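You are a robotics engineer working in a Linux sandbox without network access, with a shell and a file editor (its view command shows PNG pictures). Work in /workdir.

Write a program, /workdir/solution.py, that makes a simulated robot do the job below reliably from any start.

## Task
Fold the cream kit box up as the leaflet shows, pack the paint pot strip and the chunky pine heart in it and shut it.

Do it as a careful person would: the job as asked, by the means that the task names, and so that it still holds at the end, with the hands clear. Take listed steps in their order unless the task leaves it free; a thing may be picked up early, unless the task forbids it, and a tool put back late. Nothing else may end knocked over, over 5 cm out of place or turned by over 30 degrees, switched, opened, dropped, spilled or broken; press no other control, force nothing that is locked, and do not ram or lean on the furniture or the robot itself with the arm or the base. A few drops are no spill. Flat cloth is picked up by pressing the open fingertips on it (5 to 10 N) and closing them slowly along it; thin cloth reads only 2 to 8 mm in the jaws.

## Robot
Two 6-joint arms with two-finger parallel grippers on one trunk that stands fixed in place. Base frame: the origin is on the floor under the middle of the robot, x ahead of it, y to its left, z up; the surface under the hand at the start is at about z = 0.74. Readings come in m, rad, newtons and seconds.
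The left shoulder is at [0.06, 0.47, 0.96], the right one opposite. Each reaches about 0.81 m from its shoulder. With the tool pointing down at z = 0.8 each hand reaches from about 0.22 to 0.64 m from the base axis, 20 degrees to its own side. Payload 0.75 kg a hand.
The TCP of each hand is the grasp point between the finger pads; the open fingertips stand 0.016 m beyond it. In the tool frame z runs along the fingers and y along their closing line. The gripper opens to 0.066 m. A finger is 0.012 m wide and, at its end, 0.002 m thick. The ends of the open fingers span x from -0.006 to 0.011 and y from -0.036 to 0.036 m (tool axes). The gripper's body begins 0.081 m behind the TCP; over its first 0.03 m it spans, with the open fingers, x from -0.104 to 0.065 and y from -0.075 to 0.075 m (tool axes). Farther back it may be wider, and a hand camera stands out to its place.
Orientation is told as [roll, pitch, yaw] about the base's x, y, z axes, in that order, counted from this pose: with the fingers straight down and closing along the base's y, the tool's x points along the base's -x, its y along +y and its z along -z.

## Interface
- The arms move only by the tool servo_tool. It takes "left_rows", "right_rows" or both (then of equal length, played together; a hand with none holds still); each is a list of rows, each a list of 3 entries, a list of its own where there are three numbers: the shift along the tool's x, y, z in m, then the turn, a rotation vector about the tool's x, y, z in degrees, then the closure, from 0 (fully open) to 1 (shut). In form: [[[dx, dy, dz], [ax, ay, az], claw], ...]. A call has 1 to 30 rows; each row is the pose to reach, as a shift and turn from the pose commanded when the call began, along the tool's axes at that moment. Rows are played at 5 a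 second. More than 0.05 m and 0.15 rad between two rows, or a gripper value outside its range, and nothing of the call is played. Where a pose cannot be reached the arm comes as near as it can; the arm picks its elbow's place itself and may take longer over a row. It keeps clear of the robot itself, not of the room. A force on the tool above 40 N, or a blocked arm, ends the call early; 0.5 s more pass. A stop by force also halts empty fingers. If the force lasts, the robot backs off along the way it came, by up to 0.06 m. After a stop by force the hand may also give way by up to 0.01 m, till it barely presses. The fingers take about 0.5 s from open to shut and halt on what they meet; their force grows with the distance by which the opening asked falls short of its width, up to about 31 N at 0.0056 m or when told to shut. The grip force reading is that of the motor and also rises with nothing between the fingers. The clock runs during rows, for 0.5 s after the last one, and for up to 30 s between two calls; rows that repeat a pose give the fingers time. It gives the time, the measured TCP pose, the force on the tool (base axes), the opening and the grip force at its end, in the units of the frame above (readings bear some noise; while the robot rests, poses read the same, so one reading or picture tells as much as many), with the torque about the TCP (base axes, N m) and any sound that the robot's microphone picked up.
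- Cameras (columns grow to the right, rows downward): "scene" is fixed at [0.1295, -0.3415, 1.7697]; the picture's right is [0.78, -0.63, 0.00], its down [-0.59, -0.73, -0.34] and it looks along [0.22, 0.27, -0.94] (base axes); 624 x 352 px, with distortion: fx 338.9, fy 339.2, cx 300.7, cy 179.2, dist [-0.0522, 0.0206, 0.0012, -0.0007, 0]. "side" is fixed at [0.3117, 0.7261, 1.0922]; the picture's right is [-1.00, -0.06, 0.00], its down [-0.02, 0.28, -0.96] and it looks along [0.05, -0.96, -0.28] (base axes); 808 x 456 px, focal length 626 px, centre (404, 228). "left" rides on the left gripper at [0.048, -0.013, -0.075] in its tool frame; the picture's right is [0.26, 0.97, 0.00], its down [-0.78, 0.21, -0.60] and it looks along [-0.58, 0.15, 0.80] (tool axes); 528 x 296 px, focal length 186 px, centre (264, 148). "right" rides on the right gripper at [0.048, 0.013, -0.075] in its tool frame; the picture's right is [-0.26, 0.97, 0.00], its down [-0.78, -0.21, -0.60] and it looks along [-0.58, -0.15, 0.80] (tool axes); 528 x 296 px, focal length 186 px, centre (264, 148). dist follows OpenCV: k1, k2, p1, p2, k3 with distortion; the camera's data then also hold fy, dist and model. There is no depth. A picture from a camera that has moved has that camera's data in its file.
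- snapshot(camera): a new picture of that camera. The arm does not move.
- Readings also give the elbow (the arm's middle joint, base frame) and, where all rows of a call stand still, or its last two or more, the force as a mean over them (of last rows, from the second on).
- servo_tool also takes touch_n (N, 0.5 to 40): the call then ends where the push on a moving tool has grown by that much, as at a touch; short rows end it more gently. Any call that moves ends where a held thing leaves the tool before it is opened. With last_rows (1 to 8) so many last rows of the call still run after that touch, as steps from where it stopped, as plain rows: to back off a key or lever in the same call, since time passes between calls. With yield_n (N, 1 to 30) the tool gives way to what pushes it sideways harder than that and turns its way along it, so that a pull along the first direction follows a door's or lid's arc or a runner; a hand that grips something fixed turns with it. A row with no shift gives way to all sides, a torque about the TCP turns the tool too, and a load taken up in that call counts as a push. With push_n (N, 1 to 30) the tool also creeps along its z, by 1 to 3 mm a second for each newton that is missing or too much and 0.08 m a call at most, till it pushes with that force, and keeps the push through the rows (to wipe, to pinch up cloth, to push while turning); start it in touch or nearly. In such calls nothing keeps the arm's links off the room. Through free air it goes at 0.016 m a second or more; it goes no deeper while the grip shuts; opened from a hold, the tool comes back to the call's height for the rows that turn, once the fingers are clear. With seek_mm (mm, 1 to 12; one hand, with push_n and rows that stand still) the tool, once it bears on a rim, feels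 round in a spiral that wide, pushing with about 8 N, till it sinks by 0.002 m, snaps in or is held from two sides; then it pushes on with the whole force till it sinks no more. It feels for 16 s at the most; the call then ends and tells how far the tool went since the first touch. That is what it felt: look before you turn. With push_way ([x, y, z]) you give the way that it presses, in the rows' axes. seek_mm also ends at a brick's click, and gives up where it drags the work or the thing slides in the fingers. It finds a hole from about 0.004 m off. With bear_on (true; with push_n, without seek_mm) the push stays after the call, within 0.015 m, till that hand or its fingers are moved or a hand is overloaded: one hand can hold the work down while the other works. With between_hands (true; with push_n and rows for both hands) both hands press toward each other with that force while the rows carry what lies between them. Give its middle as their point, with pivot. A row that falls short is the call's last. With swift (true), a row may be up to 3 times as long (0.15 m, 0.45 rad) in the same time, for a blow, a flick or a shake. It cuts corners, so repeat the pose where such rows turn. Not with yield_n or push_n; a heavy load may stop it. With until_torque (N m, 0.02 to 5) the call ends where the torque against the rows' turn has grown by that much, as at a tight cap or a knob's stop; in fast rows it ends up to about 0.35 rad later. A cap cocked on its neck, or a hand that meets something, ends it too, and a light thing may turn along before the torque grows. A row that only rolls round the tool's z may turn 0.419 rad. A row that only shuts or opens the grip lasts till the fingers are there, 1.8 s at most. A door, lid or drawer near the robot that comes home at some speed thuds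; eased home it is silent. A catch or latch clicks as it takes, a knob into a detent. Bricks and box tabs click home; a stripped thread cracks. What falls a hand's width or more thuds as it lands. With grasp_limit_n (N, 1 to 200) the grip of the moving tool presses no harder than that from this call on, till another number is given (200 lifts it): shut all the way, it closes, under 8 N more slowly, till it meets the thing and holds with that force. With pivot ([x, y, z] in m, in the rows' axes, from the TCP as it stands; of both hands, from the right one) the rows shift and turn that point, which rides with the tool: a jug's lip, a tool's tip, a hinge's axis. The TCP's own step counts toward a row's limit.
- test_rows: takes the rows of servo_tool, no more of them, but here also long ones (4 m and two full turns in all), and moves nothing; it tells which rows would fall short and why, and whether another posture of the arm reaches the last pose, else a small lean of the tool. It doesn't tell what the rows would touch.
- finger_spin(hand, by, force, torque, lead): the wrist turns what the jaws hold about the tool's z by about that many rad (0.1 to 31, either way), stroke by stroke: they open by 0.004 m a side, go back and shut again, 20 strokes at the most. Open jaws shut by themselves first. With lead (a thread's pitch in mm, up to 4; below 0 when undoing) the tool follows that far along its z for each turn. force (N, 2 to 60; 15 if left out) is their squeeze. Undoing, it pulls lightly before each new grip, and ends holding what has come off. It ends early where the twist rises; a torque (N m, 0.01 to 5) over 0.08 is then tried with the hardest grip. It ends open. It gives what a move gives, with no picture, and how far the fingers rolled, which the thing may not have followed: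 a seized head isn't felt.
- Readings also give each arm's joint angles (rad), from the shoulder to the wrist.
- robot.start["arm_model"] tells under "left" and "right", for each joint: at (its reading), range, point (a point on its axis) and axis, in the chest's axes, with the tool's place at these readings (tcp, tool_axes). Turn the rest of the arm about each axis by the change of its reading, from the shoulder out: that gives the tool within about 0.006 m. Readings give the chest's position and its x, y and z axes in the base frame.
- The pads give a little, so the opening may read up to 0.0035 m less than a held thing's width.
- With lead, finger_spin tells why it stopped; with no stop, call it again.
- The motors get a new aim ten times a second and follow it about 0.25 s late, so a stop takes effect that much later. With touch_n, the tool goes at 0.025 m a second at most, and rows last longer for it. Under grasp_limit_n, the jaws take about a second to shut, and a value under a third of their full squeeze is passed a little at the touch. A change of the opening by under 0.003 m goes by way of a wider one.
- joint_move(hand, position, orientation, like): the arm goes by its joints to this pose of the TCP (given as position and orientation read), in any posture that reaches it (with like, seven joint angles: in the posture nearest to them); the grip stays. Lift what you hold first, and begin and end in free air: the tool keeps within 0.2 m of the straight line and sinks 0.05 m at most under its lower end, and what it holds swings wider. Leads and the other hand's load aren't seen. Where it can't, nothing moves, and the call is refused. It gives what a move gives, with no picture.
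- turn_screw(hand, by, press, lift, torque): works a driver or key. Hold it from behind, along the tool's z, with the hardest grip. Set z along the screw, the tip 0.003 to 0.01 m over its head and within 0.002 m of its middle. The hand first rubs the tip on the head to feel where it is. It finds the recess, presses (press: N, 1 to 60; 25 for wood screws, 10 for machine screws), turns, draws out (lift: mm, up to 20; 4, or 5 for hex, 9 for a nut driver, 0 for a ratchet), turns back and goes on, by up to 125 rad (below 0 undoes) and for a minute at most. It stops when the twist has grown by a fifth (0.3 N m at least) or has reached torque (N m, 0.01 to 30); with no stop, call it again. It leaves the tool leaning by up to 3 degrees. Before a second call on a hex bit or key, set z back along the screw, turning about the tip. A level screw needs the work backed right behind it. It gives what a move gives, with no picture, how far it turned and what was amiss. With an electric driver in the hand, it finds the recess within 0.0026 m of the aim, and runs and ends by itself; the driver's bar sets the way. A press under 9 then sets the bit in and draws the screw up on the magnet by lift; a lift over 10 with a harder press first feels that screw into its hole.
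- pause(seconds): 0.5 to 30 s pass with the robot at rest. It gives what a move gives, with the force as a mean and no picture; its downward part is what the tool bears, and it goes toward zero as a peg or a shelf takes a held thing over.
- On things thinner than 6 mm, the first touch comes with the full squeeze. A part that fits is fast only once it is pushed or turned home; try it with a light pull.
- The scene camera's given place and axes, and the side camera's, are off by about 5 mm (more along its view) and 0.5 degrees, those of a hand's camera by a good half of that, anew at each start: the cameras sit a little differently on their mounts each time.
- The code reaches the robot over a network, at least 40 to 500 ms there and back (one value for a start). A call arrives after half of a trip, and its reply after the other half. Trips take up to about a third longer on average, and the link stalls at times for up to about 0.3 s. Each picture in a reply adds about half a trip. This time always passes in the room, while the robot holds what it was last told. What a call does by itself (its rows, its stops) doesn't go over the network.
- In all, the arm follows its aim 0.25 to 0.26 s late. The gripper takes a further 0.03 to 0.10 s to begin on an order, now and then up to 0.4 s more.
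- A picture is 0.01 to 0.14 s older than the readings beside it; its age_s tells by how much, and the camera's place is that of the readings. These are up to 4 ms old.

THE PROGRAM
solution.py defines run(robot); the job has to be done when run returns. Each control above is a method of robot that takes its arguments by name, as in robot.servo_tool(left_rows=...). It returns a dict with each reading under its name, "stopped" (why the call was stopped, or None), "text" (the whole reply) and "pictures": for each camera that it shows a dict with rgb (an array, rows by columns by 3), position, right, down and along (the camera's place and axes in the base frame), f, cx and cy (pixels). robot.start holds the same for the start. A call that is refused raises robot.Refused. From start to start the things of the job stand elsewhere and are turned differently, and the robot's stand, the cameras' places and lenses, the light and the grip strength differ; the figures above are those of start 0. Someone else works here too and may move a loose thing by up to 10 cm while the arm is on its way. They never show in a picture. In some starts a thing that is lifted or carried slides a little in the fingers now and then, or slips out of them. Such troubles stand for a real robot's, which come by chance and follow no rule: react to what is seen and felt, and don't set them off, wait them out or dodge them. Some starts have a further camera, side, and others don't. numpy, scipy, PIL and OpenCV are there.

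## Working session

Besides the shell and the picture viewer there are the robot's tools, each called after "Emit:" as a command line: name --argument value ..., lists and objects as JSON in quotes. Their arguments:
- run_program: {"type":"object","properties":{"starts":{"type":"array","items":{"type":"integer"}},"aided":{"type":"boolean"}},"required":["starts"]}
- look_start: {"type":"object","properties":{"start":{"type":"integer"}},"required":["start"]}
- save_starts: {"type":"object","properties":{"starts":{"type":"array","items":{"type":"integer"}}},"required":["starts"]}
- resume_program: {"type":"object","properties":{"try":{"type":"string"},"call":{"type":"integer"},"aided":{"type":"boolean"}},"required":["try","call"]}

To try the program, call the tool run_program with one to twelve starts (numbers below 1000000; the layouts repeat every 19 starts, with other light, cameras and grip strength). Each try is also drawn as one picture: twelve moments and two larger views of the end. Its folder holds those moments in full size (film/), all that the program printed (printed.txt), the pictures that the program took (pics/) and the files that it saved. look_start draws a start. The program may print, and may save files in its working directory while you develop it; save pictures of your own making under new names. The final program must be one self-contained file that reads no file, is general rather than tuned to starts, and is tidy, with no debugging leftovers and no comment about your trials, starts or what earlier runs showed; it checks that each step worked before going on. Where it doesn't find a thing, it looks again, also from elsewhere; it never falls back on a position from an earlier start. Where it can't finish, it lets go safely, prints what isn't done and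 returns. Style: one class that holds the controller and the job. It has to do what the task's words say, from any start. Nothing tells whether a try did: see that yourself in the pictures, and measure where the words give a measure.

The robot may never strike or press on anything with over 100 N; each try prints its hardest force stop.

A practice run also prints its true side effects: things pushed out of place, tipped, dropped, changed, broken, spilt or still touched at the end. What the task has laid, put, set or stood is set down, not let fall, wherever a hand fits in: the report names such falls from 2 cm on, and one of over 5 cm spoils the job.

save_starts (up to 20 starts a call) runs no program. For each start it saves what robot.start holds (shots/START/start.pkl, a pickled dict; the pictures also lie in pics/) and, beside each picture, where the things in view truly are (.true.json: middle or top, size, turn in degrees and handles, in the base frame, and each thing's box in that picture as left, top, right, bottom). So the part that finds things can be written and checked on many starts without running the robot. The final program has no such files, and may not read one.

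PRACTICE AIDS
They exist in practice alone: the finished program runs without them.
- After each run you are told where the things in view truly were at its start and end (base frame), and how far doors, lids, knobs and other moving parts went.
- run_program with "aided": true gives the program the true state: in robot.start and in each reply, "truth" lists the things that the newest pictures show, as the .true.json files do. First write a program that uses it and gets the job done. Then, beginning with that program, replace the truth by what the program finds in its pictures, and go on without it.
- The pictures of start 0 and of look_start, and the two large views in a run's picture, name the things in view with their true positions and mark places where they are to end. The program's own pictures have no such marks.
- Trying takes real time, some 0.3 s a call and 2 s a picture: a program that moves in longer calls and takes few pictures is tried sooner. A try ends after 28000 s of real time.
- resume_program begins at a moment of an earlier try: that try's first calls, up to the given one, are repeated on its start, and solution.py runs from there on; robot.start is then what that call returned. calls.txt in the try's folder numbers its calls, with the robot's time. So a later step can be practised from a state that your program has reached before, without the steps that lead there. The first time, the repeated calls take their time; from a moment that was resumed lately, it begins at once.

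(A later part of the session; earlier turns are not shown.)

```bash
cd /workdir; cat src/a_head.py src/b_motion.py
```

```text
"""Folds the cream kit box as its leaflet shows, packs the paint pot strip and the pine heart in it and shuts it."""
import re
from types import SimpleNamespace

import cv2
import numpy as np
from scipy.spatial.transform import Rotation

X, Y, Z = np.eye(3)
HANDS = ("left", "right")
SIDE = {"left": 1, "right": -1}
OTHER = {"left": "right", "right": "left"}
TABLE = 0.74
CARD = 0.002
TABLE_FRICTION = 0.5

JOINTS = [0, 1, 3, 4, 5, 6]
DOWN = np.diag([-1.0, 1.0, -1.0])
TIP = np.array([0.003, 0, 0.0175])
SLACK = np.zeros(6)
# Of each joint: its play, and how far it gives per N m under a load on the tool and under the arm's own weight.
PLAY = np.radians([0.14, 0.8, 0.48, 0.1, 0.22, 0.2])
GIVE = np.radians([0.85, 0.25, 0.22, 0.6, 0.4, 1.2])
SAG = np.radians(0.128)
# How far an arm's readings may be off: six joints, its stand, and the shift and turn of the camera on its mount.
DOUBT = np.r_[np.radians([1, 1, 1, 2, 3, 5]), [0.004] * 3, [0.003] * 3, [0.005] * 3]
# In the tool frame: an open finger's outline (up its ridge, across its end, down its pad) and the corners of the gripper's body.
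FINGER = np.array([[12.27, 42.02, -4], [8.38, 32.78, 16], [-1.63, 32.64, 16], [-8.19, 34.28, -4]]) / 1000
BODY = np.array([[x, y, z] for x in (-0.104, 0.065) for y in (-0.075, 0.075) for z in (-0.081, -0.111)])
# Poses that turn every joint while the camera sees the blank: spin, lean, pitch, x, y toward the own side, height.
SIGHTS = [(0, 0, -20, 0.30, 0, 0.16), (60, 20, 0, 0.34, 0.02, 0.12), (95, 0, 20, 0.38, 0.10, 0.10), (105, 25, 0, 0.35, 0.03, 0.11),
          (-60, 10, 0, 0.31, 0.12, 0.12), (-90, 30, -10, 0.33, 0, 0.09), (0, 30, 10, 0.33, 0, 0.09)]

# The blank in mm (x to the box's right, y toward its lid). Of each panel: its parent, a point of its crease, the way
# from the crease into the panel, and its outline (the right half of those in the middle).
MIDDLE = {
    "floor": (None, (0, 0), (0, 1), [(76.2, -80.6), (76.2, 80.6)]),
    "front": ("floor", (0, -80.6), (0, -1), [(76, -80.6), (76, -133)]),
    "ridge": ("front", (0, -133), (0, -1), [(76, -133), (73, -138.9)]),
    "inner": ("ridge", (0, -138.9), (0, -1), [(73.2, -138.9), (70.7, -191), (61, -191), (61, -193), (25, -193), (25, -191)]),
    "back": ("floor", (0, 80.6), (0, 1), [(76, 80.6), (76, 133.1)]),
    "lid": ("back", (0, 133.1), (0, 1), [(76, 133.1), (72, 138), (72, 279), (72, 286.2)]),
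    "flap": ("lid", (0, 286.2), (0, 1), [(67.5, 286.2), (56.5, 330)])}
PAIRED = {
    "side": ("floor", (76.2, 0), (1, 0), [(76.2, -77.4), (129, -77.4), (129, 77.4), (76.2, 77.4)]),
    "front ear": ("side", (103, -77.7), (0, -1), [(78, -77.7), (78, -136.1), (117.8, -136.1), (127.5, -116.6), (127.5, -77.7)]),
    "back ear": ("side", (103, 77.7), (0, 1), [(78, 77.7), (78, 136.1), (117.8, 136.1), (127.5, 116.6), (127.5, 77.7)]),
    "wing": ("lid", (72, 210), (1, 0), [(72, 138), (84, 141), (100, 156), (110.6, 173), (117.3, 189), (117.3, 262.3), (72, 279.4)])}
# From the crease to the free edge, of the panels that are picked up off the table.
LENGTH = {"left side": 52.8, "right side": 52.8, "inner": 52.1, "flap": 43.8}
# Where the box is worked on (x, y, yaw): within reach of both hands, off the robot's stand and the back of the table.
FAR_SIDE_PLACE = (0.318, -0.03, 179)
NEAR_SIDE_PLACE = (0.372, -0.03, 178)
WORK_PLACE = (0.35, -0.015, 180)
# The table is kept clear for that up to this x and y.
WORK_ROOM = (0.5, 0.22)


def sind(degrees):
    return np.sin(np.radians(degrees))


def cosd(degrees):
    return np.cos(np.radians(degrees))


def unit(v):
    return np.asarray(v, float) / np.linalg.norm(v)


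def turn(w):
    """The rotation matrix of a rotation vector."""
    return cv2.Rodrigues(np.asarray(w, float))[0]


def about(axis, degrees):
    return turn(unit(axis) * np.radians(degrees))


def rotvec(R):
    return Rotation.from_matrix(R).as_rotvec()


def facing(hand, spin=0, lean=0, pitch=0):
    """Tool axes: spun so that the camera is toward the other hand at 90, the wrist leaning to its own side and back."""
    return about(Y, -pitch) @ about(X, -SIDE[hand] * lean) @ about(Z, SIDE[hand] * spin) @ DOWN


def overbend(rest):
    """How far a hand has to bend a crease for it to spring back to this angle."""
    return 14 + rest / 0.6


def drawing():
    """Every panel of the blank in metres, with points along its edges and their outward normals."""
    listed = {name: (parent, at, way, half + [(-x, y) for x, y in half[::-1]], 1) for name, (parent, at, way, half) in MIDDLE.items()}
    for name, (parent, at, way, outline) in PAIRED.items():
        for side, sign in (("right", 1), ("left", -1)):
            listed[f"{side} {name}"] = parent if parent in MIDDLE else f"{side} {parent}", at, way, outline, sign
    panels = {}
    for name, (parent, at, way, outline, sign) in listed.items():
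        corners = np.array([(sign * x, y, 0) for x, y in outline]) / 1000
        way = np.array([sign * way[0], way[1], 0.0])
        winding = np.sign(cv2.contourArea(np.float32(corners[:, :2] * 1000), True))
        edge = [(a + unit(b - a) * t, winding * np.cross(unit(b - a), Z)) for a, b in zip(corners, np.roll(corners, -1, 0))
                for t in np.arange(0.003, np.linalg.norm(b - a) - 0.0025, 0.004)]
        panels[name] = SimpleNamespace(parent=parent, at=np.array([sign * at[0], at[1], 0]) / 1000, way=way, axis=np.cross(way, Z),
                                       corners=corners, points=np.array(edge)[:, 0], normals=np.array(edge)[:, 1])
    return panels


PANELS = drawing()


def frames(box):
    """The turn and shift that take each panel from the flat drawing to the base frame."""
    placed = {"floor": (turn(Z * np.radians(box["yaw"])), np.array([box["x"], box["y"], TABLE + CARD / 2]))}
    for name, panel in PANELS.items():
        if panel.parent:
            R, t = placed[panel.parent]
            folded = R @ turn(panel.axis * np.radians(box[name]))
            placed[name] = folded, t + (R - folded) @ panel.at
    return placed


def flat_blank(x, y, yaw):
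    return {"x": x, "y": y, "yaw": yaw, **{name: 0.0 for name, panel in PANELS.items() if panel.parent}}


def blank_rim():
    """Points on the upper side of the flat blank's cut edges, and their outward normals."""
    points, normals = [np.vstack([getattr(panel, key) for panel in PANELS.values()]) for key in ("points", "normals")]
    free = [all(cv2.pointPolygonTest(np.float32(panel.corners[:, :2]), (float(x), float(y)), False) < 0 for panel in PANELS.values())
            for x, y, _ in points + 0.004 * normals]
    return points[free] + Z * CARD / 2, normals[free]


RIM, RIM_NORMALS = blank_rim()


def arc(x, y, radius, first, last, bright=-1):
    """Points on an arc in mm, each with the way toward its brighter side: inward, or outward with bright 1."""
    way = np.array([(cosd(angle), sind(angle)) for angle in np.linspace(first, last, 16)])
    return np.c_[[x, y] + radius * way, bright * way]


def heart_outline():
    lobe = arc(13.8, 10, 15, -43, 150)
    half = np.vstack([lobe, np.linspace(np.r_[1.5, -23.5, lobe[0, 2:]], lobe[0], 10, endpoint=False)])
    return np.vstack([half, half * [-1, 1, -1, 1]])


# Of each thing, in mm: the edges of its top, its height, the mix of colours in which they show best, the grips on it
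# (x, y, heading of the closing line, how awkward that is), its width in them, and its place in the box.
THINGS = {
    "paint pot strip": SimpleNamespace(
        edges=np.vstack([arc(x, 0, radius, 0, 337.5, bright) for x in (-42, -14, 14, 42) for radius, bright in ((13, -1), (9.3, 1))]),
        height=24, colours=(0.3, 0.3, 0.4), wooden=False, width=25, packed=(0, 30, 90),
        grips=[(x, 0, 90 + by, abs(by) + abs(x)) for x in (0, -28, 28, -42, 42) for by in (0, -15, 15, -30, 30)]),
    "pine heart": SimpleNamespace(
        edges=heart_outline(), height=20, colours=(1, 0, 0), wooden=True, width=49, packed=(0, -22, 0),
        grips=[(-7, 2.9, -46.2, 0), (7, 2.9, 46.2, 0)])}


def view_of(picture):
    """A picture's colours as logarithms, with its lens and the place and axes of its camera."""
    axes = Rotation.from_matrix(np.array([picture["right"], picture["down"], picture["along"]]).T).as_matrix()
    return SimpleNamespace(lens=picture, log=np.log(picture["rgb"].astype(np.float32) + 8), at=np.array(picture["position"]), axes=axes)


def project(view, points, nudge=np.zeros(6)):
    """The pixels of these points, with the camera shifted and turned by the nudge."""
    seen = (points - view.at - nudge[:3]) @ (turn(nudge[3:]) @ view.axes)
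    depth = np.where(seen[..., 2] > 0.01, seen[..., 2], 1e-4)
    x, y = np.clip(seen[..., 0] / depth, -2.5, 2.5), np.clip(seen[..., 1] / depth, -2.5, 2.5)
    lens = view.lens
    k1, k2, p1, p2, k3 = lens.get("dist", np.zeros(5))
    r = x * x + y * y
    swell = 1 + r * (k1 + r * (k2 + r * k3))
    x, y = x * swell + 2 * p1 * x * y + p2 * (r + 2 * x * x), y * swell + p1 * (r + 2 * y * y) + 2 * p2 * x * y
    return np.stack([lens["cx"] + lens["f"] * x, lens["cy"] + lens.get("fy", lens["f"]) * y], -1) - 0.5


def sample(image, pixels, beyond=2):
    pixels = np.float32(pixels)
    return cv2.remap(image, pixels[..., 0], pixels[..., 1], cv2.INTER_LINEAR, borderValue=(beyond,) * 3)


def level_grid(xs, ys, z):
    return np.stack(np.broadcast_arrays(xs, ys[:, None], z), -1)


def wood_in(view):
    """Tells for each pixel whether it has the colour of the table."""
    log = cv2.GaussianBlur(view.log, (0, 0), 1)
    light, pale = log.mean(2), log[..., 2] - log[..., 0]
    pale = pale - np.percentile(pale[light >= min(np.log(90), np.median(light))], 12)
    return np.float32((light > np.log(60)) & (pale > -0.3) & (pale < 0.27))


def slopes_of(function, at, step):
    value = function(at)
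    return value, np.array([function(at + by) - value for by in step * np.eye(len(at))]).T / step


class BoxPacker:
    """Moves the two soft arms, follows the box and the things through the hands' cameras, and does the job.

    A way is (place between the fingertips, tool axes, closure, wrench that the tool exerts); what is None or left
    out stays as it is. A step that goes wrong raises RuntimeError and is taken up again after a new look.
    """

    def __init__(self, robot):
        self.robot = robot
        self.now = dict(robot.start)
        self.arm = {}
        for hand in HANDS:
            model, chest = robot.start["arm_model"][hand], np.array(robot.start["chest position"])
            at = np.array(model["at"])[JOINTS]
            self.arm[hand] = SimpleNamespace(
                at=at, range=np.array(model["range"])[JOINTS], points=np.array(model["point"])[JOINTS] + chest,
                axes=[unit(model["axis"][joint]) for joint in JOINTS], tcp=np.array(model["tcp"]) + chest,
                tool=Rotation.from_matrix(np.array(model["tool_axes"]).T).as_matrix(), error=np.zeros(15), claw=0.0)
            self.rest(hand, self.reading(hand), at)
        self.box = None
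        self.lays, self.sights = [], []
        self.things, self.held = {}, None
        self.scene = self.close_view = None
        self.clicked = False
        self.random = np.random.default_rng(0)

    # ---- The arms ----

    def chain(self, hand, q):
        """The tool's place and axes, and a point and the axis of each joint, at these joint angles."""
        arm = self.arm[hand]
        R, t, points, axes = np.eye(3), np.zeros(3), [], []
        for point, axis, angle in zip(arm.points, arm.axes, q - arm.at):
            points.append(R @ point + t)
            axes.append(R @ axis)
            R = R @ turn(axis * angle)
            t = points[-1] - R @ point
        return R @ arm.tcp + t, R @ arm.tool, np.array(points), np.array(axes)

    def inverse(self, hand, p, R, q):
        """The joint angles near q that bring the tool to a pose, and by how much they miss it."""
        low, high = self.arm[hand].range.T
        for _ in range(40):
            at, tool, points, axes = self.chain(hand, q)
            miss = np.r_[p - at, 0.2 * rotvec(R @ tool.T)]
            if np.linalg.norm(miss) < 2e-5:
                break
            J = np.hstack([np.cross(axes, at - points), 0.2 * axes]).T
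            step = np.linalg.solve(J.T @ J + 2e-5 * np.eye(6), J.T @ miss)
            q = np.clip(q + step * min(1, 0.3 / np.abs(step).max()), low + 0.02, high - 0.02)
        return q, np.linalg.norm(miss)

    def sag(self, hand, q):
        """How far the arm's own weight bends each joint."""
        p, R, points, axes = self.chain(hand, q)
        loads = [(1, 0.8, 0.3 * points[1] + 0.7 * points[2]), (2, 0.35, (points[2] + points[3]) / 2),
                 (3, 0.4, (points[3] + points[4]) / 2), (5, 0.67, p - 0.118 * R[:, 2])]
        return SAG * sum((np.arange(6) <= link) * (np.cross(at - points, -9.81 * kg * Z) * axes).sum(1) for link, kg, at in loads)

    def reading(self, hand):
        return np.array(self.now[hand + "_position"]), Rotation.from_euler("xyz", self.now[hand + "_orientation"]).as_matrix() @ DOWN

    def joints(self, hand):
        return self.inverse(hand, *self.reading(hand), np.array(self.now[hand + "_joint angles"])[JOINTS])[0]

    def opening(self, hand):
        return 1000 * self.now[hand + "_opening"]

    def tip(self, hand, q=None):
        """The true place between the fingertips and the tool's axes, now or at these joint readings."""
        error = self.arm[hand].error
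        p, R = self.chain(hand, (self.joints(hand) if q is None else q) + error[:6])[:2]
        return p + R @ TIP + error[6:9], R

    def aimed(self, hand):
        return self.tip(hand, self.arm[hand].aim)

    def solve(self, hand, p, R, q):
        error = self.arm[hand].error
        q, miss = self.inverse(hand, p - R @ TIP - error[6:9], R, q + error[:6])
        return q - error[:6], miss

    def stand_room(self, hand, q):
        """How far the gripper's body is from where the robot keeps it off its own stand."""
        p, R = self.chain(hand, q)[:2]
        corners = p + BODY @ R.T
        return np.maximum(corners[:, 0] - 0.18, corners[:, 2] - 0.88).min()

    def posture(self, hand, ways):
        """The joint angles at the first of these poses from which the arm gets through all of them best, and the strain."""
        shoulder, (p, R) = self.arm[hand].points[0], ways[0][:2]
        waist = -SIDE[hand] * np.arctan2(p[1] - shoulder[1], p[0] - shoulder[0])
        found = []
        for roll in (-2, 0, 2):
            first, miss = self.solve(hand, p, R, np.array([waist, 0.4, 1.7, 0, 0.9, roll]))
            if any(abs(first - other).max() < 0.1 for other, _ in found):
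                continue
            q, strain = first, 0.3 * abs(first[3]) + 0.1 * abs(first[5])
            for way in ways:
                last, (q, miss) = q, self.solve(hand, *way[:2], q)
                strain += 1000 * miss + 0.1 * abs(q - last).max() + 10 * max(abs(q[5]) - 2.9, 0) + 300 * max(-self.stand_room(hand, q), 0)
            found.append((first, strain))
        return min(found, key=lambda pair: pair[1])

    def route(self, hand, ways, step=0.03, swing=0.1, pace=0.34):
        """Rows (joint angles, closure, wrench) along straight legs, at most so far, so much turned and shut a row."""
        arm = self.arm[hand]
        q, claw, load = arm.aim, arm.claw, arm.load
        p, R = self.aimed(hand)
        rows = []
        for way in ways:
            p1, R1, claw1, load1 = [old if new is None else new for new, old in zip((*way, None, None, None), (p, R, claw, load))]
            spin = rotvec(R.T @ R1)
            n = int(max(np.linalg.norm(p1 - p) / step, np.linalg.norm(spin) / swing, abs(claw1 - claw) / pace,
                        np.linalg.norm(load1 - load) / 8) + 0.999) or 1
            for t in np.arange(1, n + 1) / n:
                q, miss = self.solve(hand, p + (p1 - p) * t, R @ turn(spin * t), q)
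                if miss > 0.006:
                    raise RuntimeError(f"a pose is out of the {hand} arm's reach")
                rows.append((q, claw + (claw1 - claw) * t, load + (load1 - load) * t))
            p, R, claw, load = np.array(p1), R1, claw1, load1
        if claw != arm.claw and len(rows) > 1:
            # The fingers answer sooner than the arm, so they are told one row later.
            claws = [arm.claw] + [row[1] for row in rows]
            rows = [(q, claw, load) for (q, _, load), claw in zip(rows + rows[-1:], claws)]
        return rows

    def headroom(self, hand):
        """The height at which a hand passes over its part of the box."""
        if not self.box:
            return TABLE + 0.15
        placed = frames(self.box)
        corners = np.vstack([PANELS[name].corners @ R.T + t for name, (R, t) in placed.items()])
        R, t = placed["floor"]
        own = (corners - t) @ R[:, 1] * SIDE[hand] < 0.085
        return max(TABLE + 0.09, corners[own, 2].max() + 0.035)

    def travel(self, hand, ways):
        """Rows that take a hand up, across by its joints and down to the first of the poses, in a posture fit for all."""
        (goal, axes, claw), (p, R), low = ways[0][:3], self.aimed(hand), self.headroom(hand)
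        self.arm[hand].trim = 0.0
        rows = self.route(hand, [(np.r_[p[:2], max(p[2], low)], R, None, SLACK)], 0.04)
        over = np.r_[goal[:2], max(goal[2], low)]
        start, (end, miss) = rows[-1][0], self.solve(hand, over, axes, self.posture(hand, ways)[0])
        if miss > 0.02:
            raise RuntimeError(f"a place is out of the {hand} arm's reach")
        n = int(max(np.linalg.norm(over - p) / 0.04, abs(end - start).max() / 0.13, 2)) + 1
        for t in np.arange(1, n + 1) / n:
            q = start + (end - start) * t
            at, tool = self.tip(hand, q)
            if at[2] < low:
                q = self.solve(hand, np.r_[at[:2], low], tool, q)[0]
            rows.append((q, self.arm[hand].claw + (claw - self.arm[hand].claw) * t, SLACK))
        n = int((over[2] - goal[2]) / 0.025) + 1
        for t in np.arange(1, n + 1) / n:
            rows.append((self.solve(hand, over + (goal - over) * t, axes, rows[-1][0])[0], claw, SLACK))
        return rows

    def command(self, hand, q, claw, load):
        """The pose to ask for, so that the soft arm gets to q and pushes with the wrench there."""
        arm = self.arm[hand]
        p, R, points, axes = self.chain(hand, q)
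        bent = q + GIVE * (np.hstack([np.cross(axes, p + R @ TIP - points), axes]) @ load)
        arm.lead = np.clip(arm.lead + 4 * (bent - arm.bent), -PLAY, PLAY)
        arm.aim, arm.bent, arm.claw, arm.load = q, bent, claw, load
        p, R = self.chain(hand, bent + arm.lead - self.sag(hand, q))[:2]
        return p + arm.trim * Z, R, claw

    def rest(self, hand, pose, q):
        arm = self.arm[hand]
        arm.sent, arm.aim, arm.bent, arm.lead, arm.load, arm.trim = pose, q, q, np.zeros(6), SLACK, 0.0

    def call(self, name, **arguments):
        try:
            reply = getattr(self.robot, name)(**arguments)
        except self.robot.Refused as refusal:
            raise RuntimeError(f"{name} was refused: {refusal}")
        self.now.update(reply)
        self.clicked |= "click" in str(reply.get("heard"))
        return reply

    def play(self, routes, **options):
        """Plays the rows of one hand or of both together, in as many calls as they need."""
        last = {hand: (*self.arm[hand].sent, self.arm[hand].claw) for hand in routes}
        steps = [{hand: self.command(hand, *rows[min(i, len(rows) - 1)]) for hand, rows in routes.items()}
                 for i in range(max(map(len, routes.values())))]
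        while steps:
            sent, call = [], {}
            while steps and len(sent) < 30:
                legs = {hand: (steps[0][hand][0] - p, rotvec(R.T @ steps[0][hand][1])) for hand, (p, R, _) in last.items()}
                parts = int(max(max(np.linalg.norm(shift) / 0.049, np.linalg.norm(spin) / 0.148) for shift, spin in legs.values())) + 1
                last = steps.pop(0) if parts == 1 else {
                    hand: (p + legs[hand][0] / parts, R @ turn(legs[hand][1] / parts), claw + (steps[0][hand][2] - claw) / parts)
                    for hand, (p, R, claw) in last.items()}
                sent.append(last)
            for hand in routes:
                p0, R0 = self.arm[hand].sent
                call[hand + "_rows"] = [[(R0.T @ (p - p0)).tolist(), np.degrees(rotvec(R0.T @ R)).tolist(), float(np.clip(claw, 0, 1))]
                                        for p, R, claw in [step[hand] for step in sent]]
            reply = self.call("servo_tool", **call, **options)
            for hand in routes:
                self.arm[hand].sent = self.reading(hand) if reply["stopped"] else last[hand][:2]
            row = re.search(r"stopped in row (\d+)", reply["text"])
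            if row and "held thing" in reply["text"] and not self.held:
                steps = sent[int(row[1]) - 1:] + steps
                last = {hand: (*self.reading(hand), steps[0][hand][2]) for hand in routes}
            elif reply["stopped"]:
                for hand in routes:
                    self.rest(hand, self.reading(hand), self.joints(hand))
                raise RuntimeError(f"the arm was stopped: {reply['stopped']}")
            elif any("out of reach" in key for key in reply):
                for hand in routes:
                    self.settle(hand)
                raise RuntimeError("the arm fell short of a pose")

    def settle(self, hand):
        """Tells the arm to stay where it is, so that the commanded pose is known."""
        q = self.joints(hand)
        p, R = self.chain(hand, q - self.sag(hand, q))[:2]
        self.rest(hand, (p, R), q)
        self.call("joint_move", hand=hand, position=p.tolist(), like=np.insert(q, 2, 0).tolist(),
                  orientation=Rotation.from_matrix(R @ DOWN).as_euler("xyz").tolist())

    def move(self, hand, *ways, step=0.03, swing=0.1, pace=0.34, **options):
        self.play({hand: self.route(hand, ways, step, swing, pace)}, **options)

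    def go(self, hand, *ways):
        self.play({hand: self.travel(hand, ways)})

    def aside(self, *hands):
        self.play({hand: self.travel(hand, [(np.array([0.3, 0.4 * SIDE[hand], 0.98]), facing(hand, 20), 0)]) for hand in hands})

    def level(self, hand):
        """Makes up, till the hand travels on, for how far it hangs below its aim in free air."""
        self.arm[hand].trim += np.clip((self.aimed(hand)[0] - self.tip(hand)[0])[2], -0.006, 0.006)

    def press(self, hand, force):
        """From just above a surface, presses on it with this force and no more."""
        p, R = self.aimed(hand)
        self.move(hand, (p, R, None, np.r_[-4 * Z, 0, 0, 0]))
        p[2] = self.tip(hand)[0][2]
        self.move(hand, (p, R, None, np.r_[-force * Z, 0, 0, 0]))

    def hold_down(self, hand, at, R, claw, force):
        """Sets both fingertips on the card and presses."""
        at = at + Z * 0.005 * abs(R[2, 0])
        self.go(hand, (at + 0.03 * Z, R, claw))
        self.level(hand)
        self.move(hand, (at,), step=0.008)
        self.press(hand, force)

    def let_up(self, hand, by=0.04):
        p = self.aimed(hand)[0]
        self.move(hand, (p + 0.002 * Z, None, None, SLACK), (p + 0.012 * Z,), (p + by * Z,))
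```

```bash
cd /workdir; cat src/e_fold.py
```

```text
    # ---- Laying the box out ----

    def find_blank(self):
        """Finds the flat blank from above, or else through the right hand's camera."""
        self.aside(*HANDS)
        self.scene = self.snapshot("scene")
        self.box = self.match_blank(self.scene)
        for y in (-0.2, -0.05, -0.35):
            if not self.box:
                self.go("right", self.vantage("right", np.array([0.4, y, TABLE]), facing("right"), 0.36))
                self.box = self.match_blank(self.look("right"))
        if not self.box:
            raise RuntimeError("the box is nowhere to be seen")

    def learn_arms(self):
        self.find_blank()
        self.study(SIGHTS[:5], 0.04)

    def drag(self, hands, x, y, yaw):
        """Slides the box, which these hands press down, to a place; it takes both hands to turn it."""
        was, goal = np.array([self.box["x"], self.box["y"], self.box["yaw"]]), np.array([x, y, yaw])
        held = {hand: self.tip(hand)[0][:2] - was[:2] for hand in hands}

        def ways(hand, path):
            force, last = -self.arm[hand].load[2], self.tip(hand)[0][:2]
            for at in path:
                pull = TABLE_FRICTION * force * (at - last) / max(np.linalg.norm(at - last), 0.002)
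                yield np.r_[at, self.aimed(hand)[0][2]], None, None, np.r_[pull, -force, 0, 0, 0]
                last = at

        def slide(paths):
            self.play({hand: self.route(hand, list(ways(hand, paths[hand]))) for hand in hands})

        places = np.linspace(was, goal, int(self.off(*goal) / 0.01) + 2)[1:]
        paths = {hand: [place[:2] + about(Z, place[2] - was[2])[:2, :2] @ held[hand] for place in places] for hand in hands}
        slide(paths)
        miss = {hand: paths[hand][-1] - self.tip(hand)[0][:2] for hand in hands}
        if max(map(np.linalg.norm, miss.values())) > 0.003:
            slide({hand: [paths[hand][-1] + np.clip(miss[hand], -0.008, 0.008)] for hand in hands})
        slide({hand: [self.tip(hand)[0][:2]] for hand in hands})
        self.box.update(x=x, y=y, yaw=yaw)

    def off(self, x, y, yaw):
        """How far the box's middle, or its end by being turned, is from a place."""
        return max(abs(x - self.box["x"]), abs(y - self.box["y"]), 0.003 * abs(yaw - self.box["yaw"]))

    def shift(self, place, within=0.01):
        """Brings the box, its lid still flat, to a place with fingertips pressed on it."""
        for _ in range(4):
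            if self.off(*place) < within:
                return
            if self.off(self.box["x"], self.box["y"], place[2]) >= within and self.box["y"] > -0.1:
                self.hold_down("right", self.spot(0, 110), facing("right", 0, 20), 1, 7)
                self.hold_down("left", self.spot(0, -110 if self.box["inner"] < 10 else -20), facing("left", 60, 20), 1, 8)
                self.drag(HANDS, *place)
                self.let_up("left")
                self.aside("left")
            else:
                self.hold_down("right", self.spot(0, 35), facing("right"), 0.5, 6)
                if abs(place[1] - self.box["y"]) > 0.05:
                    self.drag(["right"], place[0], self.box["y"], self.box["yaw"])
                self.drag(["right"], *place[:2], self.box["yaw"])
            self.let_up("right")
            self.relocate(0.012)
        if self.off(*place) > within + 0.008:
            raise RuntimeError("the box doesn't slide into place")

    def relocate(self, moved):
        self.go("right", self.overlook("right"))
        view = self.look("right")
        if self.box["left side"] < 2:
            self.box = self.match_blank(view) or self.box
        self.track([view], {"x": moved, "y": moved, "yaw": 200 * moved})

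    def lay_out(self):
        """Slides the blank toward the left hand and off the back of the table, and then square to its place."""
        self.find_blank()
        self.relocate(0.008)
        R, t = frames(self.box)["floor"]
        if self.box["y"] < -0.09 or self.box["x"] > 0.43:
            self.shift((t[0] + min(0.17 - (RIM @ R.T + t)[:, 0].min(), 0.02), -0.06, self.box["yaw"]), 0.025)
        self.shift(FAR_SIDE_PLACE)
        self.study(SIGHTS, 0)

    # ---- Bending a panel up off the table ----

    def crease(self, name, along, R):
        """Gives the ways of a hand that closes across a crease of the flat drawing, so many mm along it.

        A way is told by one fingertip (-1 the inner, 1 the outer, 0 their middle): how far out from the crease and above
        the card it is, the gap, the tilt toward the box, and how hard that fingertip presses down and pulls inward."""
        panel, (B, t) = PANELS[name], frames(self.box)["floor"]
        out = B @ panel.way
        origin = t + B @ (panel.at + along / 1000 * abs(panel.axis)) + Z * (CARD / 2 + 0.005 * abs(R[2, 0]))

        def way(finger, u, z, gap=66, tilt=0, force=0, pull=0):
            lever, push = (cosd(tilt) * out + sind(tilt) * Z) * finger * gap / 2000, -force * Z - pull * out
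            return origin + (u * out + z * Z) / 1000 - lever, about(np.cross(out, Z), tilt) @ R, 1 - gap / 66, np.r_[push, np.cross(lever, push)]
        return way

    def felt(self, hand, name):
        """Where the inner fingertip is, in mm out from a panel's crease and above the card, and the gap."""
        panel, (B, t), (p, R) = PANELS[name], frames(self.box)["floor"], self.tip(hand)
        out = B @ panel.way
        at = 1000 * (p - t - B @ panel.at) - R[:, 1] * np.sign(R[:, 1] @ out) * self.opening(hand) / 2
        return at @ out, at[2] - 1, self.opening(hand)

    def straddle(self, hand, name, along, inside, gap, tilt, top, force):
        """Sets one fingertip on the card, so many mm inside a crease, with the other one beyond the panel's edge."""
        def course(spin):
            way = self.crease(name, along, self.upright(hand, spin))
            return [way(-1, 3 - inside, 70, gap, tilt)] + [way(-1, -inside, 0, 60, t) for t in np.linspace(tilt, top, 4)]

        spin = min((90, -90) if PANELS[name].way[0] else (0, 180), key=lambda spin: self.posture(hand, course(spin))[1])
        self.go(hand, *course(spin))
        self.check(hand, moved=0.002, **{name: 1.5})
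        way = self.crease(name, along, self.upright(hand, spin))
        rows = self.route(hand, [way(-1, 3 - inside, z, gap, tilt) for z in (25, 10)], 0.02)
        rows += [self.route(hand, [way(-1, -inside, z, gap, tilt, f)])[-1] for z, f in ((5, 0), (1, 0), (0, force / 2), (0, force))]
        self.play({hand: rows})
        return way

    def let_go(self, hand, name, way, tilt, expected):
        """Lifts the hand off a bent panel and looks how that has come to rest."""
        u, z, gap = self.felt(hand, name)
        self.arm[hand].claw = 1 - gap / 66
        self.move(hand, way(-1, u, z + 3, gap, tilt), way(-1, u, z + 12, min(gap + 10, 66), tilt - 5), pace=0.2)
        self.move(hand, way(-1, u + 6, 70, 66, 0), way(0, 40, 100), grasp_limit_n=200)
        views = [self.look(hand)]
        self.move(hand, way(0, -60, 130))
        self.box[name] = expected
        ears = {ear: 5 for ear in PANELS if PANELS[ear].parent == name and expected > 60}
        self.track(views + [self.look(hand)], {"x": 0.008, "y": 0.004, "yaw": 1.5, name: 12, **ears})

    def pinch(self, hand, name, along, flat):
        """Pinches a low panel between a fingertip pressed on the card and one at its edge, and tilts it up about the first."""
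        length, angle, top, force = LENGTH[name], 0 if flat else max(self.box[name], 3), 38, 17
        inside = 5 if flat else 61 - length * cosd(angle)
        tilt = -2 if flat else -1 if angle < 8 else 0
        way = self.straddle(hand, name, along, inside, min(66, length + inside + 6), tilt, top, force)
        u, z, _ = self.felt(hand, name)
        p, R, _, load = way(-1, u, z, length * cosd(angle) - u, tilt, force, 3)
        if flat:
            for tight in (2.5, 5.7):
                self.move(hand, (p, R, 1 - (length - u - tight) / 66, load), pace=0.07)
                if self.now[hand + "_grip_force"] > 4:
                    break
        else:
            self.play({hand: [(self.solve(hand, p, R, self.arm[hand].aim)[0], 1, load)] * 4}, grasp_limit_n=5)
        u, z, gap = self.felt(hand, name)
        ways = []
        for t in np.arange(tilt + 1, top, 1.5 if flat else 2.5):
            wider = np.sqrt(length ** 2 - (length * sind(angle) - u * sind(t)) ** 2) - u * cosd(t) - length * cosd(angle) + u
            p, R, _, load = way(-1, u, z + 2 * sind(t), gap + (0 if flat else wider), t, force, 3)
            ways.append((p, R, None, load))
        self.move(hand, *ways)
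        self.let_go(hand, name, way, top, 10 if flat else 20 + 0.7 * angle)

    def sweep(self, hand, name, along, angle, force):
        """Holds the card with one fingertip and closes the other one, tilted, over a raised panel to fold it far over."""
        length, top = LENGTH[name], 24
        way = self.straddle(hand, name, along, min(62 - length * cosd(self.box[name]), 0.95 * length), 66, 2, top, force)
        u, z, _ = self.felt(hand, name)
        z += 2 * sind(top)
        angle = min(angle, 87 + top + np.degrees(np.arcsin(min(-u * cosd(top) / length, 1))))
        gap = (z * cosd(angle) - u * sind(angle)) / sind(angle - top) - 1
        self.move(hand, *[way(-1, u, z, min(0.65 * length - u * cosd(t), 62), t, force, 3) for t in np.linspace(2, top, 3)],
                  way(-1, u, z, gap, top, force, 3), pace=0.08)
        self.move(hand, way(-1, u, z - 0.4, min(12 - u, 62), top / 2, force / 2), pace=0.12)
        self.let_go(hand, name, way, top / 2, 0.6 * (angle - 24))

    def lift(self, hand, name, along, least, place=None):
        """Pinches a panel up, again and again, till it stands at this angle by itself."""
        flat = False
        for _ in range(10):
            if self.box[name] >= least:
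                return
            if place:
                self.shift(place, 0.02)
            flat = self.box[name] < 8 and not flat
            self.pinch(hand, name, along, flat)
        raise RuntimeError(f"the {name} doesn't come up")

    def bend(self, hand, name, along, rest, angle, force, place=None):
        """Bends a panel up off the table, and over to this angle till it comes to rest as steep as asked."""
        for sweeps in range(6):
            self.lift(hand, name, along, 40, place)
            if self.box[name] > rest + 2 - 2 * sweeps:
                return
            if place:
                self.shift(place, 0.02)
            self.sweep(hand, name, along, angle, force)
        raise RuntimeError(f"the {name} doesn't stay up")

    # ---- The tray ----

    def fold_sides(self):
        x, y, yaw = NEAR_SIDE_PLACE
        room = min(self.stand_room("right", self.posture("right", [(np.array([x - 0.108, y - 0.05, TABLE]), R)])[0])
                   for R in (about(Z, yaw - 180) @ facing("right", spin) for spin in (90, -90)))
        self.aside("left")
        near = x + np.clip(0.01 - room, -0.012, 0.02), y, yaw
        for name, place, force in (("left side", FAR_SIDE_PLACE, 19), ("right side", near, 13)):
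            if self.box[name] < 79:
                self.shift(place)
                self.bend("right", name, 55, 83, 165, force, place)

    def hold_flat(self, hand):
        """Holds the box by the wall that still lies flat on the hand's own side."""
        self.hold_down(hand, self.spot(0, -118 * SIDE[hand]), self.upright(hand, 90, 15), 0.6, 14)

    def fold_ear(self, hand, name, rest):
        """Takes an ear by its top edge and turns it about its crease."""
        panel, side = PANELS[name], PANELS[PANELS[name].parent]

        def way(angle, flip, up=0, gap=0):
            B, t = frames({**self.box, panel.parent: 90, name: angle})[name]
            top, across = B @ side.way, flip * B[:, 2]
            R = np.array([np.cross(top, across), across, -top]).T
            return t + B @ (side.at + side.way * (41 + up) / 1000 + panel.way * 0.113) + 0.003 * R[:, 0], R, 1 - gap / 66

        def course(flip):
            return [way(self.box[name], flip, 45, 40)] + [way(angle, flip) for angle in np.linspace(self.box[name], overbend(rest), 12)]

        flip = min((1, -1), key=lambda flip: self.posture(hand, course(flip))[1] + max(-R[0, 0] for _, R, _ in course(flip)))
        self.go(hand, *course(flip))
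        self.check(hand, **{name: 4, panel.parent: 3})
        self.move(hand, way(self.box[name], flip, 0, 40), step=0.02)
        self.move(hand, way(self.box[name], flip), pace=0.15)
        if self.opening(hand) > 0.5:
            self.move(hand, *course(flip)[2:], swing=0.13)
            self.move(hand, *[way(angle, flip) for angle in np.linspace(overbend(rest), rest, 6)[1:]], swing=0.13)
            self.box[name] = rest - 4
        self.move(hand, way(self.box[name], flip, 0, 30), way(self.box[name], flip, 60, 66), pace=0.15)
        self.check(hand, **{name: 15, panel.parent: 3})

    def fold_ears(self):
        self.shift(WORK_PLACE, 0.009)
        for hand, end, rest in (("right", "back", 93), ("left", "front", 90)):
            ears = [name for name in (f"left {end} ear", f"right {end} ear") if self.box[name] < 78]
            if ears:
                self.hold_flat(OTHER[hand])
                for name in ears:
                    for _ in range(3):
                        self.fold_ear(hand, name, rest)
                        if self.box[name] > 78:
                            break
                    else:
                        raise RuntimeError(f"the {name} doesn't stay in")
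                self.let_up(OTHER[hand])

    def raise_front(self):
        """Lifts the front wall by the inner wall, which stands up from its end."""
        way = self.crease("front", 0, self.upright("left"))
        self.go("left", way(0, 60, 35, 40))
        self.move("left", way(0, 58.3, 35, 0), pace=0.15)
        if self.opening("left") < 0.5:
            raise RuntimeError("the fingers missed the inner wall")
        self.move("left", *[way(0, 58.3 * cosd(a) - 36 * sind(a / 4), 58.3 * sind(a) + 36 * cosd(a / 4) - 1, 0, a / 4)
                            for a in np.linspace(0, 66, 9)[1:]])
        self.move("left", way(0, 30, 88, 50, 10), way(0, 35, 110, 66), pace=0.15)
        self.box.update(front=27, inner=65)
        self.check("left", moved=0.002, front=10, inner=10)

    def roll_front(self):
        """One pad scoops the front wall upright; then the other finger rolls the inner wall over and down against it."""
        way = self.crease("front", -40, self.upright("left", 0, 0, -15))
        first = max(self.box["front"] - 15, 12)
        u, z = 47 * cosd(first), 47 * sind(first)
        self.move("left", way(-1, 50, 110, 66, -45), way(1, u + 45, z + 45, 66, -45), way(1, u, z, 66, -45), step=0.02)
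        self.move("left", *[way(1, 48 * cosd(a), 48 * sind(a), 66, -45) for a in np.linspace(first + 8, 88, 8)])
        for off, low, u, z in ((3, 46, 29, 74), (5, 36, 32, 59), (5, 28, 34, 47), (5, 22, 34, 33), (4, 20, 32, 23)):
            way_down = way(1, off, low, np.hypot(u + off, z - low), -np.degrees(np.arctan2(z - low, u + off)))
            self.move("left", way_down, pace=0.1, step=0.008)
        self.move("left", way(1, 1, 22, 0), pace=0.1, step=0.008)
        self.move("left", self.tip("left"))
        self.box.update(front=90, ridge=55, inner=123)

    def lock_front(self):
        """The left fingers keep the double wall together while the right ones press its top, till the tabs click home."""
        R = self.upright("right", 55, 20, 15)
        self.let_up("right", 0.07)
        self.move("right", (self.spot(62, -35, 95), R, 0.3))
        self.check("right", moved=0.004, ridge=10, inner=10)
        for squeeze, y in ((5, -77.5), (3, -79.5), (9, -76)):
            self.move("left", (None, None, 1, np.r_[-9 * Z, 0, 0, 0]), grasp_limit_n=squeeze)
            self.move("right", (self.spot(62, y, 72), R, 1))
            self.move("right", (self.spot(62, y, 60),), step=0.005)
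            for force in (10, 22):
                self.move("right", (self.spot(62, y, 53), R, 1, np.r_[-force * Z, 0, 0, 0]))
            if not self.clicked:
                self.call("pause", seconds=2)
            self.move("right", (self.spot(62, y, 62), R, 1, SLACK))
            if self.clicked:
                break
        self.move("right", (self.spot(62, -30, 95),))
        self.release("left", 24)
        self.move("left", (self.aimed("left")[0] + 0.07 * Z,), grasp_limit_n=200)

    def fold_front(self):
        if not self.clicked:
            self.shift(WORK_PLACE, 0.025)
            if self.box["front"] < 15 and self.box["inner"] < 62:
                self.hold_flat("right")
                self.bend("left", "inner", 0, 74, 145, 13)
                self.let_up("right")
            self.hold_down("right", self.spot(0, 50), self.upright("right", 0, 15), 0.6, 15)
            self.go("left", self.crease("front", 0, self.upright("left"))(0, 50, 110, 66))
            self.check("left", inner=4, front=3)
            if self.box["front"] < 15:
                self.raise_front()
            self.roll_front()
            self.lock_front()
        if not self.clicked:
            self.box.update(front=52, ridge=35, inner=75)
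            raise RuntimeError("the inner wall's tabs didn't click")
        self.box.update({name: 89 for name in PANELS if "side" in name or "front" in name}, ridge=90, inner=90)
        self.survey()

    # ---- The lid ----

    def hold_tray(self):
        """Holds the tray down by its floor, at the work place."""
        if self.box["back"] + self.box["lid"] < 12:
            self.shift(WORK_PLACE, 0.015)
        self.hold_down("left", self.spot(0, -20), self.upright("left", 90, 30), 0.1, 7)
        if self.off(*WORK_PLACE[:2], self.box["yaw"]) > 0.008:
            self.drag(["left"], *WORK_PLACE[:2], self.box["yaw"])
        self.press("left", 17)

    def by_edge(self, name, x, y, angles, gap=0, up=0, flip=1, slant=0):
        """The way in which the fingers come along the lid from its far end and take a panel at a point of the drawing."""
        B, t = frames({**self.box, **angles})[name]
        R = about(B[:, 2], -slant) @ np.array([flip * B[:, 0], flip * B[:, 2], -B[:, 1]]).T
        return t + B @ np.array([x, y, 0]) / 1000 - R[:, 2] * up / 1000, R, 1 - gap / 66

    def by_flap(self, angles, gap=0, up=0):
        return self.by_edge("flap", 0, 316, dict(zip(("back", "lid", "flap"), angles)), gap, up)

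    def lid_angles(self):
        return self.box["back"], self.box["lid"], self.box["flap"]

    def take_flap(self):
        """Takes the flap by its end: from the table by getting a finger under it, or else along it."""
        if self.box["back"] + self.box["lid"] < 12:
            self.box.update(back=0, lid=0)
            self.lift("right", "flap", 0, 13)
            self.box.update(lid=3, flap=32)
            (p, R, claw), out = self.by_flap(self.lid_angles(), 52), 0.018 * frames(self.box)["floor"][0][:, 1]
            self.go("right", (p + out + 0.02 * Z, R, claw))
            self.move("right", (p + out,), (p,), step=0.008)
        else:
            self.go("right", self.by_flap(self.lid_angles(), 50, 40))
            self.check("right", moved=0.002, back=4, lid=5, flap=5)
            self.move("right", self.by_flap(self.lid_angles(), 50), step=0.02)
        self.move("right", self.by_flap(self.lid_angles()), pace=0.15)
        if self.opening("right") < 0.5:
            raise RuntimeError("the fingers missed the flap")

    def lead_lid(self, *stops):
        """Leads the back wall, the lid and the flap by the flap through these sets of their angles, and lets go at the last."""
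        for stop in stops:
            first = np.array(self.lid_angles())
            self.move("right", *map(self.by_flap, np.linspace(first, stop, int(abs(stop - first).max() / 10) + 2)[1:]))
            if self.opening("right") < 0.5:
                raise RuntimeError("the flap slipped out of the fingers")
            self.box.update(zip(("back", "lid", "flap"), stop))
        self.move("right", self.by_flap(stops[-1], 50), self.by_flap(stops[-1], 66, 50), pace=0.15)

    def raise_lid(self):
        self.take_flap()
        self.lead_lid((0, 60, 10), (0, 105, -15), (45, 60, -15), (85, 36, -26), (35, 45, 0))
        self.check("right", moved=0.002, back=6, lid=6, flap=10)

    def fold_wing(self, name, rest):
        """Takes a wing of the standing lid by its end and turns it about its crease."""
        sign = PANELS[name].way[0]

        def way(angle, flip, up=0, gap=0):
            was = np.array(self.lid_angles()[:2])
            back, lid = was + ([34, 42] - was) * min((angle - self.box[name]) / 75, 1)
            return self.by_edge(name, 107 * sign, 254, {name: angle, "back": back, "lid": lid}, gap, up, flip, 20 * sign)

        def course(flip):
            return [way(self.box[name], flip, 45, 50)] + [way(angle, flip) for angle in np.linspace(self.box[name], overbend(rest), 12)]

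        flip = min((1, -1), key=lambda flip: self.posture("right", course(flip))[1])
        self.go("right", *course(flip))
        self.check("right", moved=0.002, back=4, lid=4, **{name: 4})
        self.move("right", way(self.box[name], flip, 0, 50), step=0.02)
        self.move("right", way(self.box[name], flip), pace=0.15)
        if self.opening("right") > 0.5:
            self.move("right", *course(flip)[2:], swing=0.13)
            self.box.update(back=34, lid=42)
            self.move("right", *[way(angle, flip) for angle in np.linspace(overbend(rest), rest, 6)[1:]], swing=0.13)
            self.box[name] = rest - 3
        self.move("right", way(self.box[name], flip, 0, 30), way(self.box[name], flip, 60, 40), pace=0.15)
        self.check("right", moved=0.002, back=5, lid=5, **{name: 15})

    def fold_flap(self):
        self.take_flap()
        self.lead_lid((10, 25, 50), (0, 15, 126), (18, 45, 48))
        self.box.update(back=13, lid=39, flap=56)
        self.check("right", moved=0.002, back=5, lid=5, flap=8)

    def fold_lid(self):
        self.hold_tray()
        for name in ("left wing", "right wing"):
            for _ in range(3):
                if self.box[name] > 76:
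                    break
                if self.box["back"] < 15 or self.box["lid"] < 25:
                    self.raise_lid()
                self.fold_wing(name, 90.5)
            if self.box[name] <= 76:
                raise RuntimeError(f"the {name} doesn't stay in")
        self.fold_flap()
        if self.box["flap"] < 42:
            raise RuntimeError("the flap doesn't stay in")
        self.let_up("left", 0.09)

    def astride(self, y, z, gap=0, lean=50):
        """The right hand's way behind the lid, told by where its upper fingertip is over the floor."""
        return self.spot(0, y + gap / 2 * cosd(lean), z - gap / 2 * sind(lean)), self.upright("right", 0, lean), 1 - gap / 66

    def poke(self, y, z, lean=35):
        return self.spot(0, y, z), self.upright("left", 0, lean), 1

    def nudge(self, hand, *ways):
        self.move(hand, *ways, step=0.012, pace=0.12)
        if np.linalg.norm(self.tip(hand)[0] - ways[-1][0]) > 0.012:
            raise RuntimeError("the lid jams")

    def shut(self):
        """The right hand brings the back wall up and the lid down; the left one backs the tray, then tucks the flap in."""
        self.survey(0.004, back=4, lid=4, flap=4)
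        self.play({"left": self.travel("left", [self.poke(-100, 35, 45)]), "right": self.travel("right", [self.astride(300, 70)])})
        self.move("left", self.poke(-82, 35, 45))
        for leg in (((230, 85), (180, 105), (135, 95), (135, 70)), ((140, 52), (125, 52)), ((110, 65, 10), (95, 73, 30)),
                    ((76, 77, 50),), ((60, 78, 58),), ((48, 76, 66),), ((36, 74, 66, 41),)):
            self.nudge("right", *[self.astride(*stop) for stop in leg])
        self.box.update(back=90, lid=66, flap=56)
        self.nudge("left", self.poke(-100, 35, 45), self.poke(-125, 50), self.poke(-115, 88))
        self.nudge("left", self.poke(-102, 86), self.poke(-82, 70))
        self.nudge("left", self.poke(-62, 60))
        self.nudge("right", self.astride(34, 68, 64, 36))
        self.nudge("right", self.astride(32.4, 62.4, 62.1, 30.7))
        self.nudge("left", self.poke(-100, 72))
        self.nudge("right", self.astride(31.5, 54, 59, 23))
        self.nudge("left", self.poke(-90, 90), self.poke(-58, 75, 30), self.poke(-58, 52, 30))
        self.nudge("right", self.astride(34, 65, 66, 20), self.astride(60, 140, 66, 20))
        self.nudge("left", self.poke(-58, 70, 30), self.poke(-80, 140, 30))
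        self.box.update(back=89, lid=92, flap=86)
        self.survey(back=4, lid=8)
        if self.box["back"] + self.box["lid"] < 172:
            raise RuntimeError("the lid doesn't stay shut")

    # ---- The job ----

    def withdraw(self):
        """Lets go of the card and draws both hands back the way they point."""
        for hand in HANDS:
            try:
                if self.opening(hand) < 50:
                    self.release(hand, 14)
                p, R = self.aimed(hand)
                if p[2] < self.headroom(hand):
                    self.move(hand, (p - 0.01 * R[:, 2], R, None, SLACK), (p - 0.04 * R[:, 2] + 0.04 * Z,), step=0.015)
                self.move(hand, (None, None, 0), grasp_limit_n=200)
                self.settle(hand)
            except RuntimeError:
                continue

    def run(self):
        ears = [name for name in PANELS if "ear" in name]
        steps = [("finding the box", self.learn_arms, []),
                 ("clearing the work place", self.park, []),
                 ("laying the box out", self.lay_out, []),
                 ("folding the sides up", self.fold_sides, ["left side", "right side"]),
                 ("folding the ears in", self.fold_ears, ears),
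                 ("rolling the front wall over", self.fold_front, ["front", "ridge", "inner"]),
                 ("folding the lid, its wings and its flap", self.fold_lid, ["back", "lid", "left wing", "right wing", "flap"]),
                 ("packing the strip and the heart", self.pack, ["back", "lid"]),
                 ("shutting the lid", self.shut, ["back", "lid", "flap"])]
        for hand in HANDS:
            self.find_fingers(hand)
            self.settle(hand)
        for done, (what, step, panels) in enumerate(steps):
            trouble = self.attempt(step, panels)
            if trouble:
                print(f"Not done, because {trouble}:", "; ".join(what for what, _, _ in steps[done:]))
                break
        self.attempt(lambda: self.aside(*HANDS), [])

    def attempt(self, step, panels):
        """Does a step; after trouble, draws back, looks at these panels anew and tries again. Gives the lasting trouble."""
        trouble = None
        for _ in range(4):
            try:
                if trouble and panels:
                    self.survey(0.02, **{name: 20 for name in panels})
                    self.survey(0.005, **{name: 6 for name in panels})
                step()
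                return None
            except RuntimeError as error:
                trouble = str(error)
                self.withdraw()
        return trouble


def run(robot):
    BoxPacker(robot).run()
```

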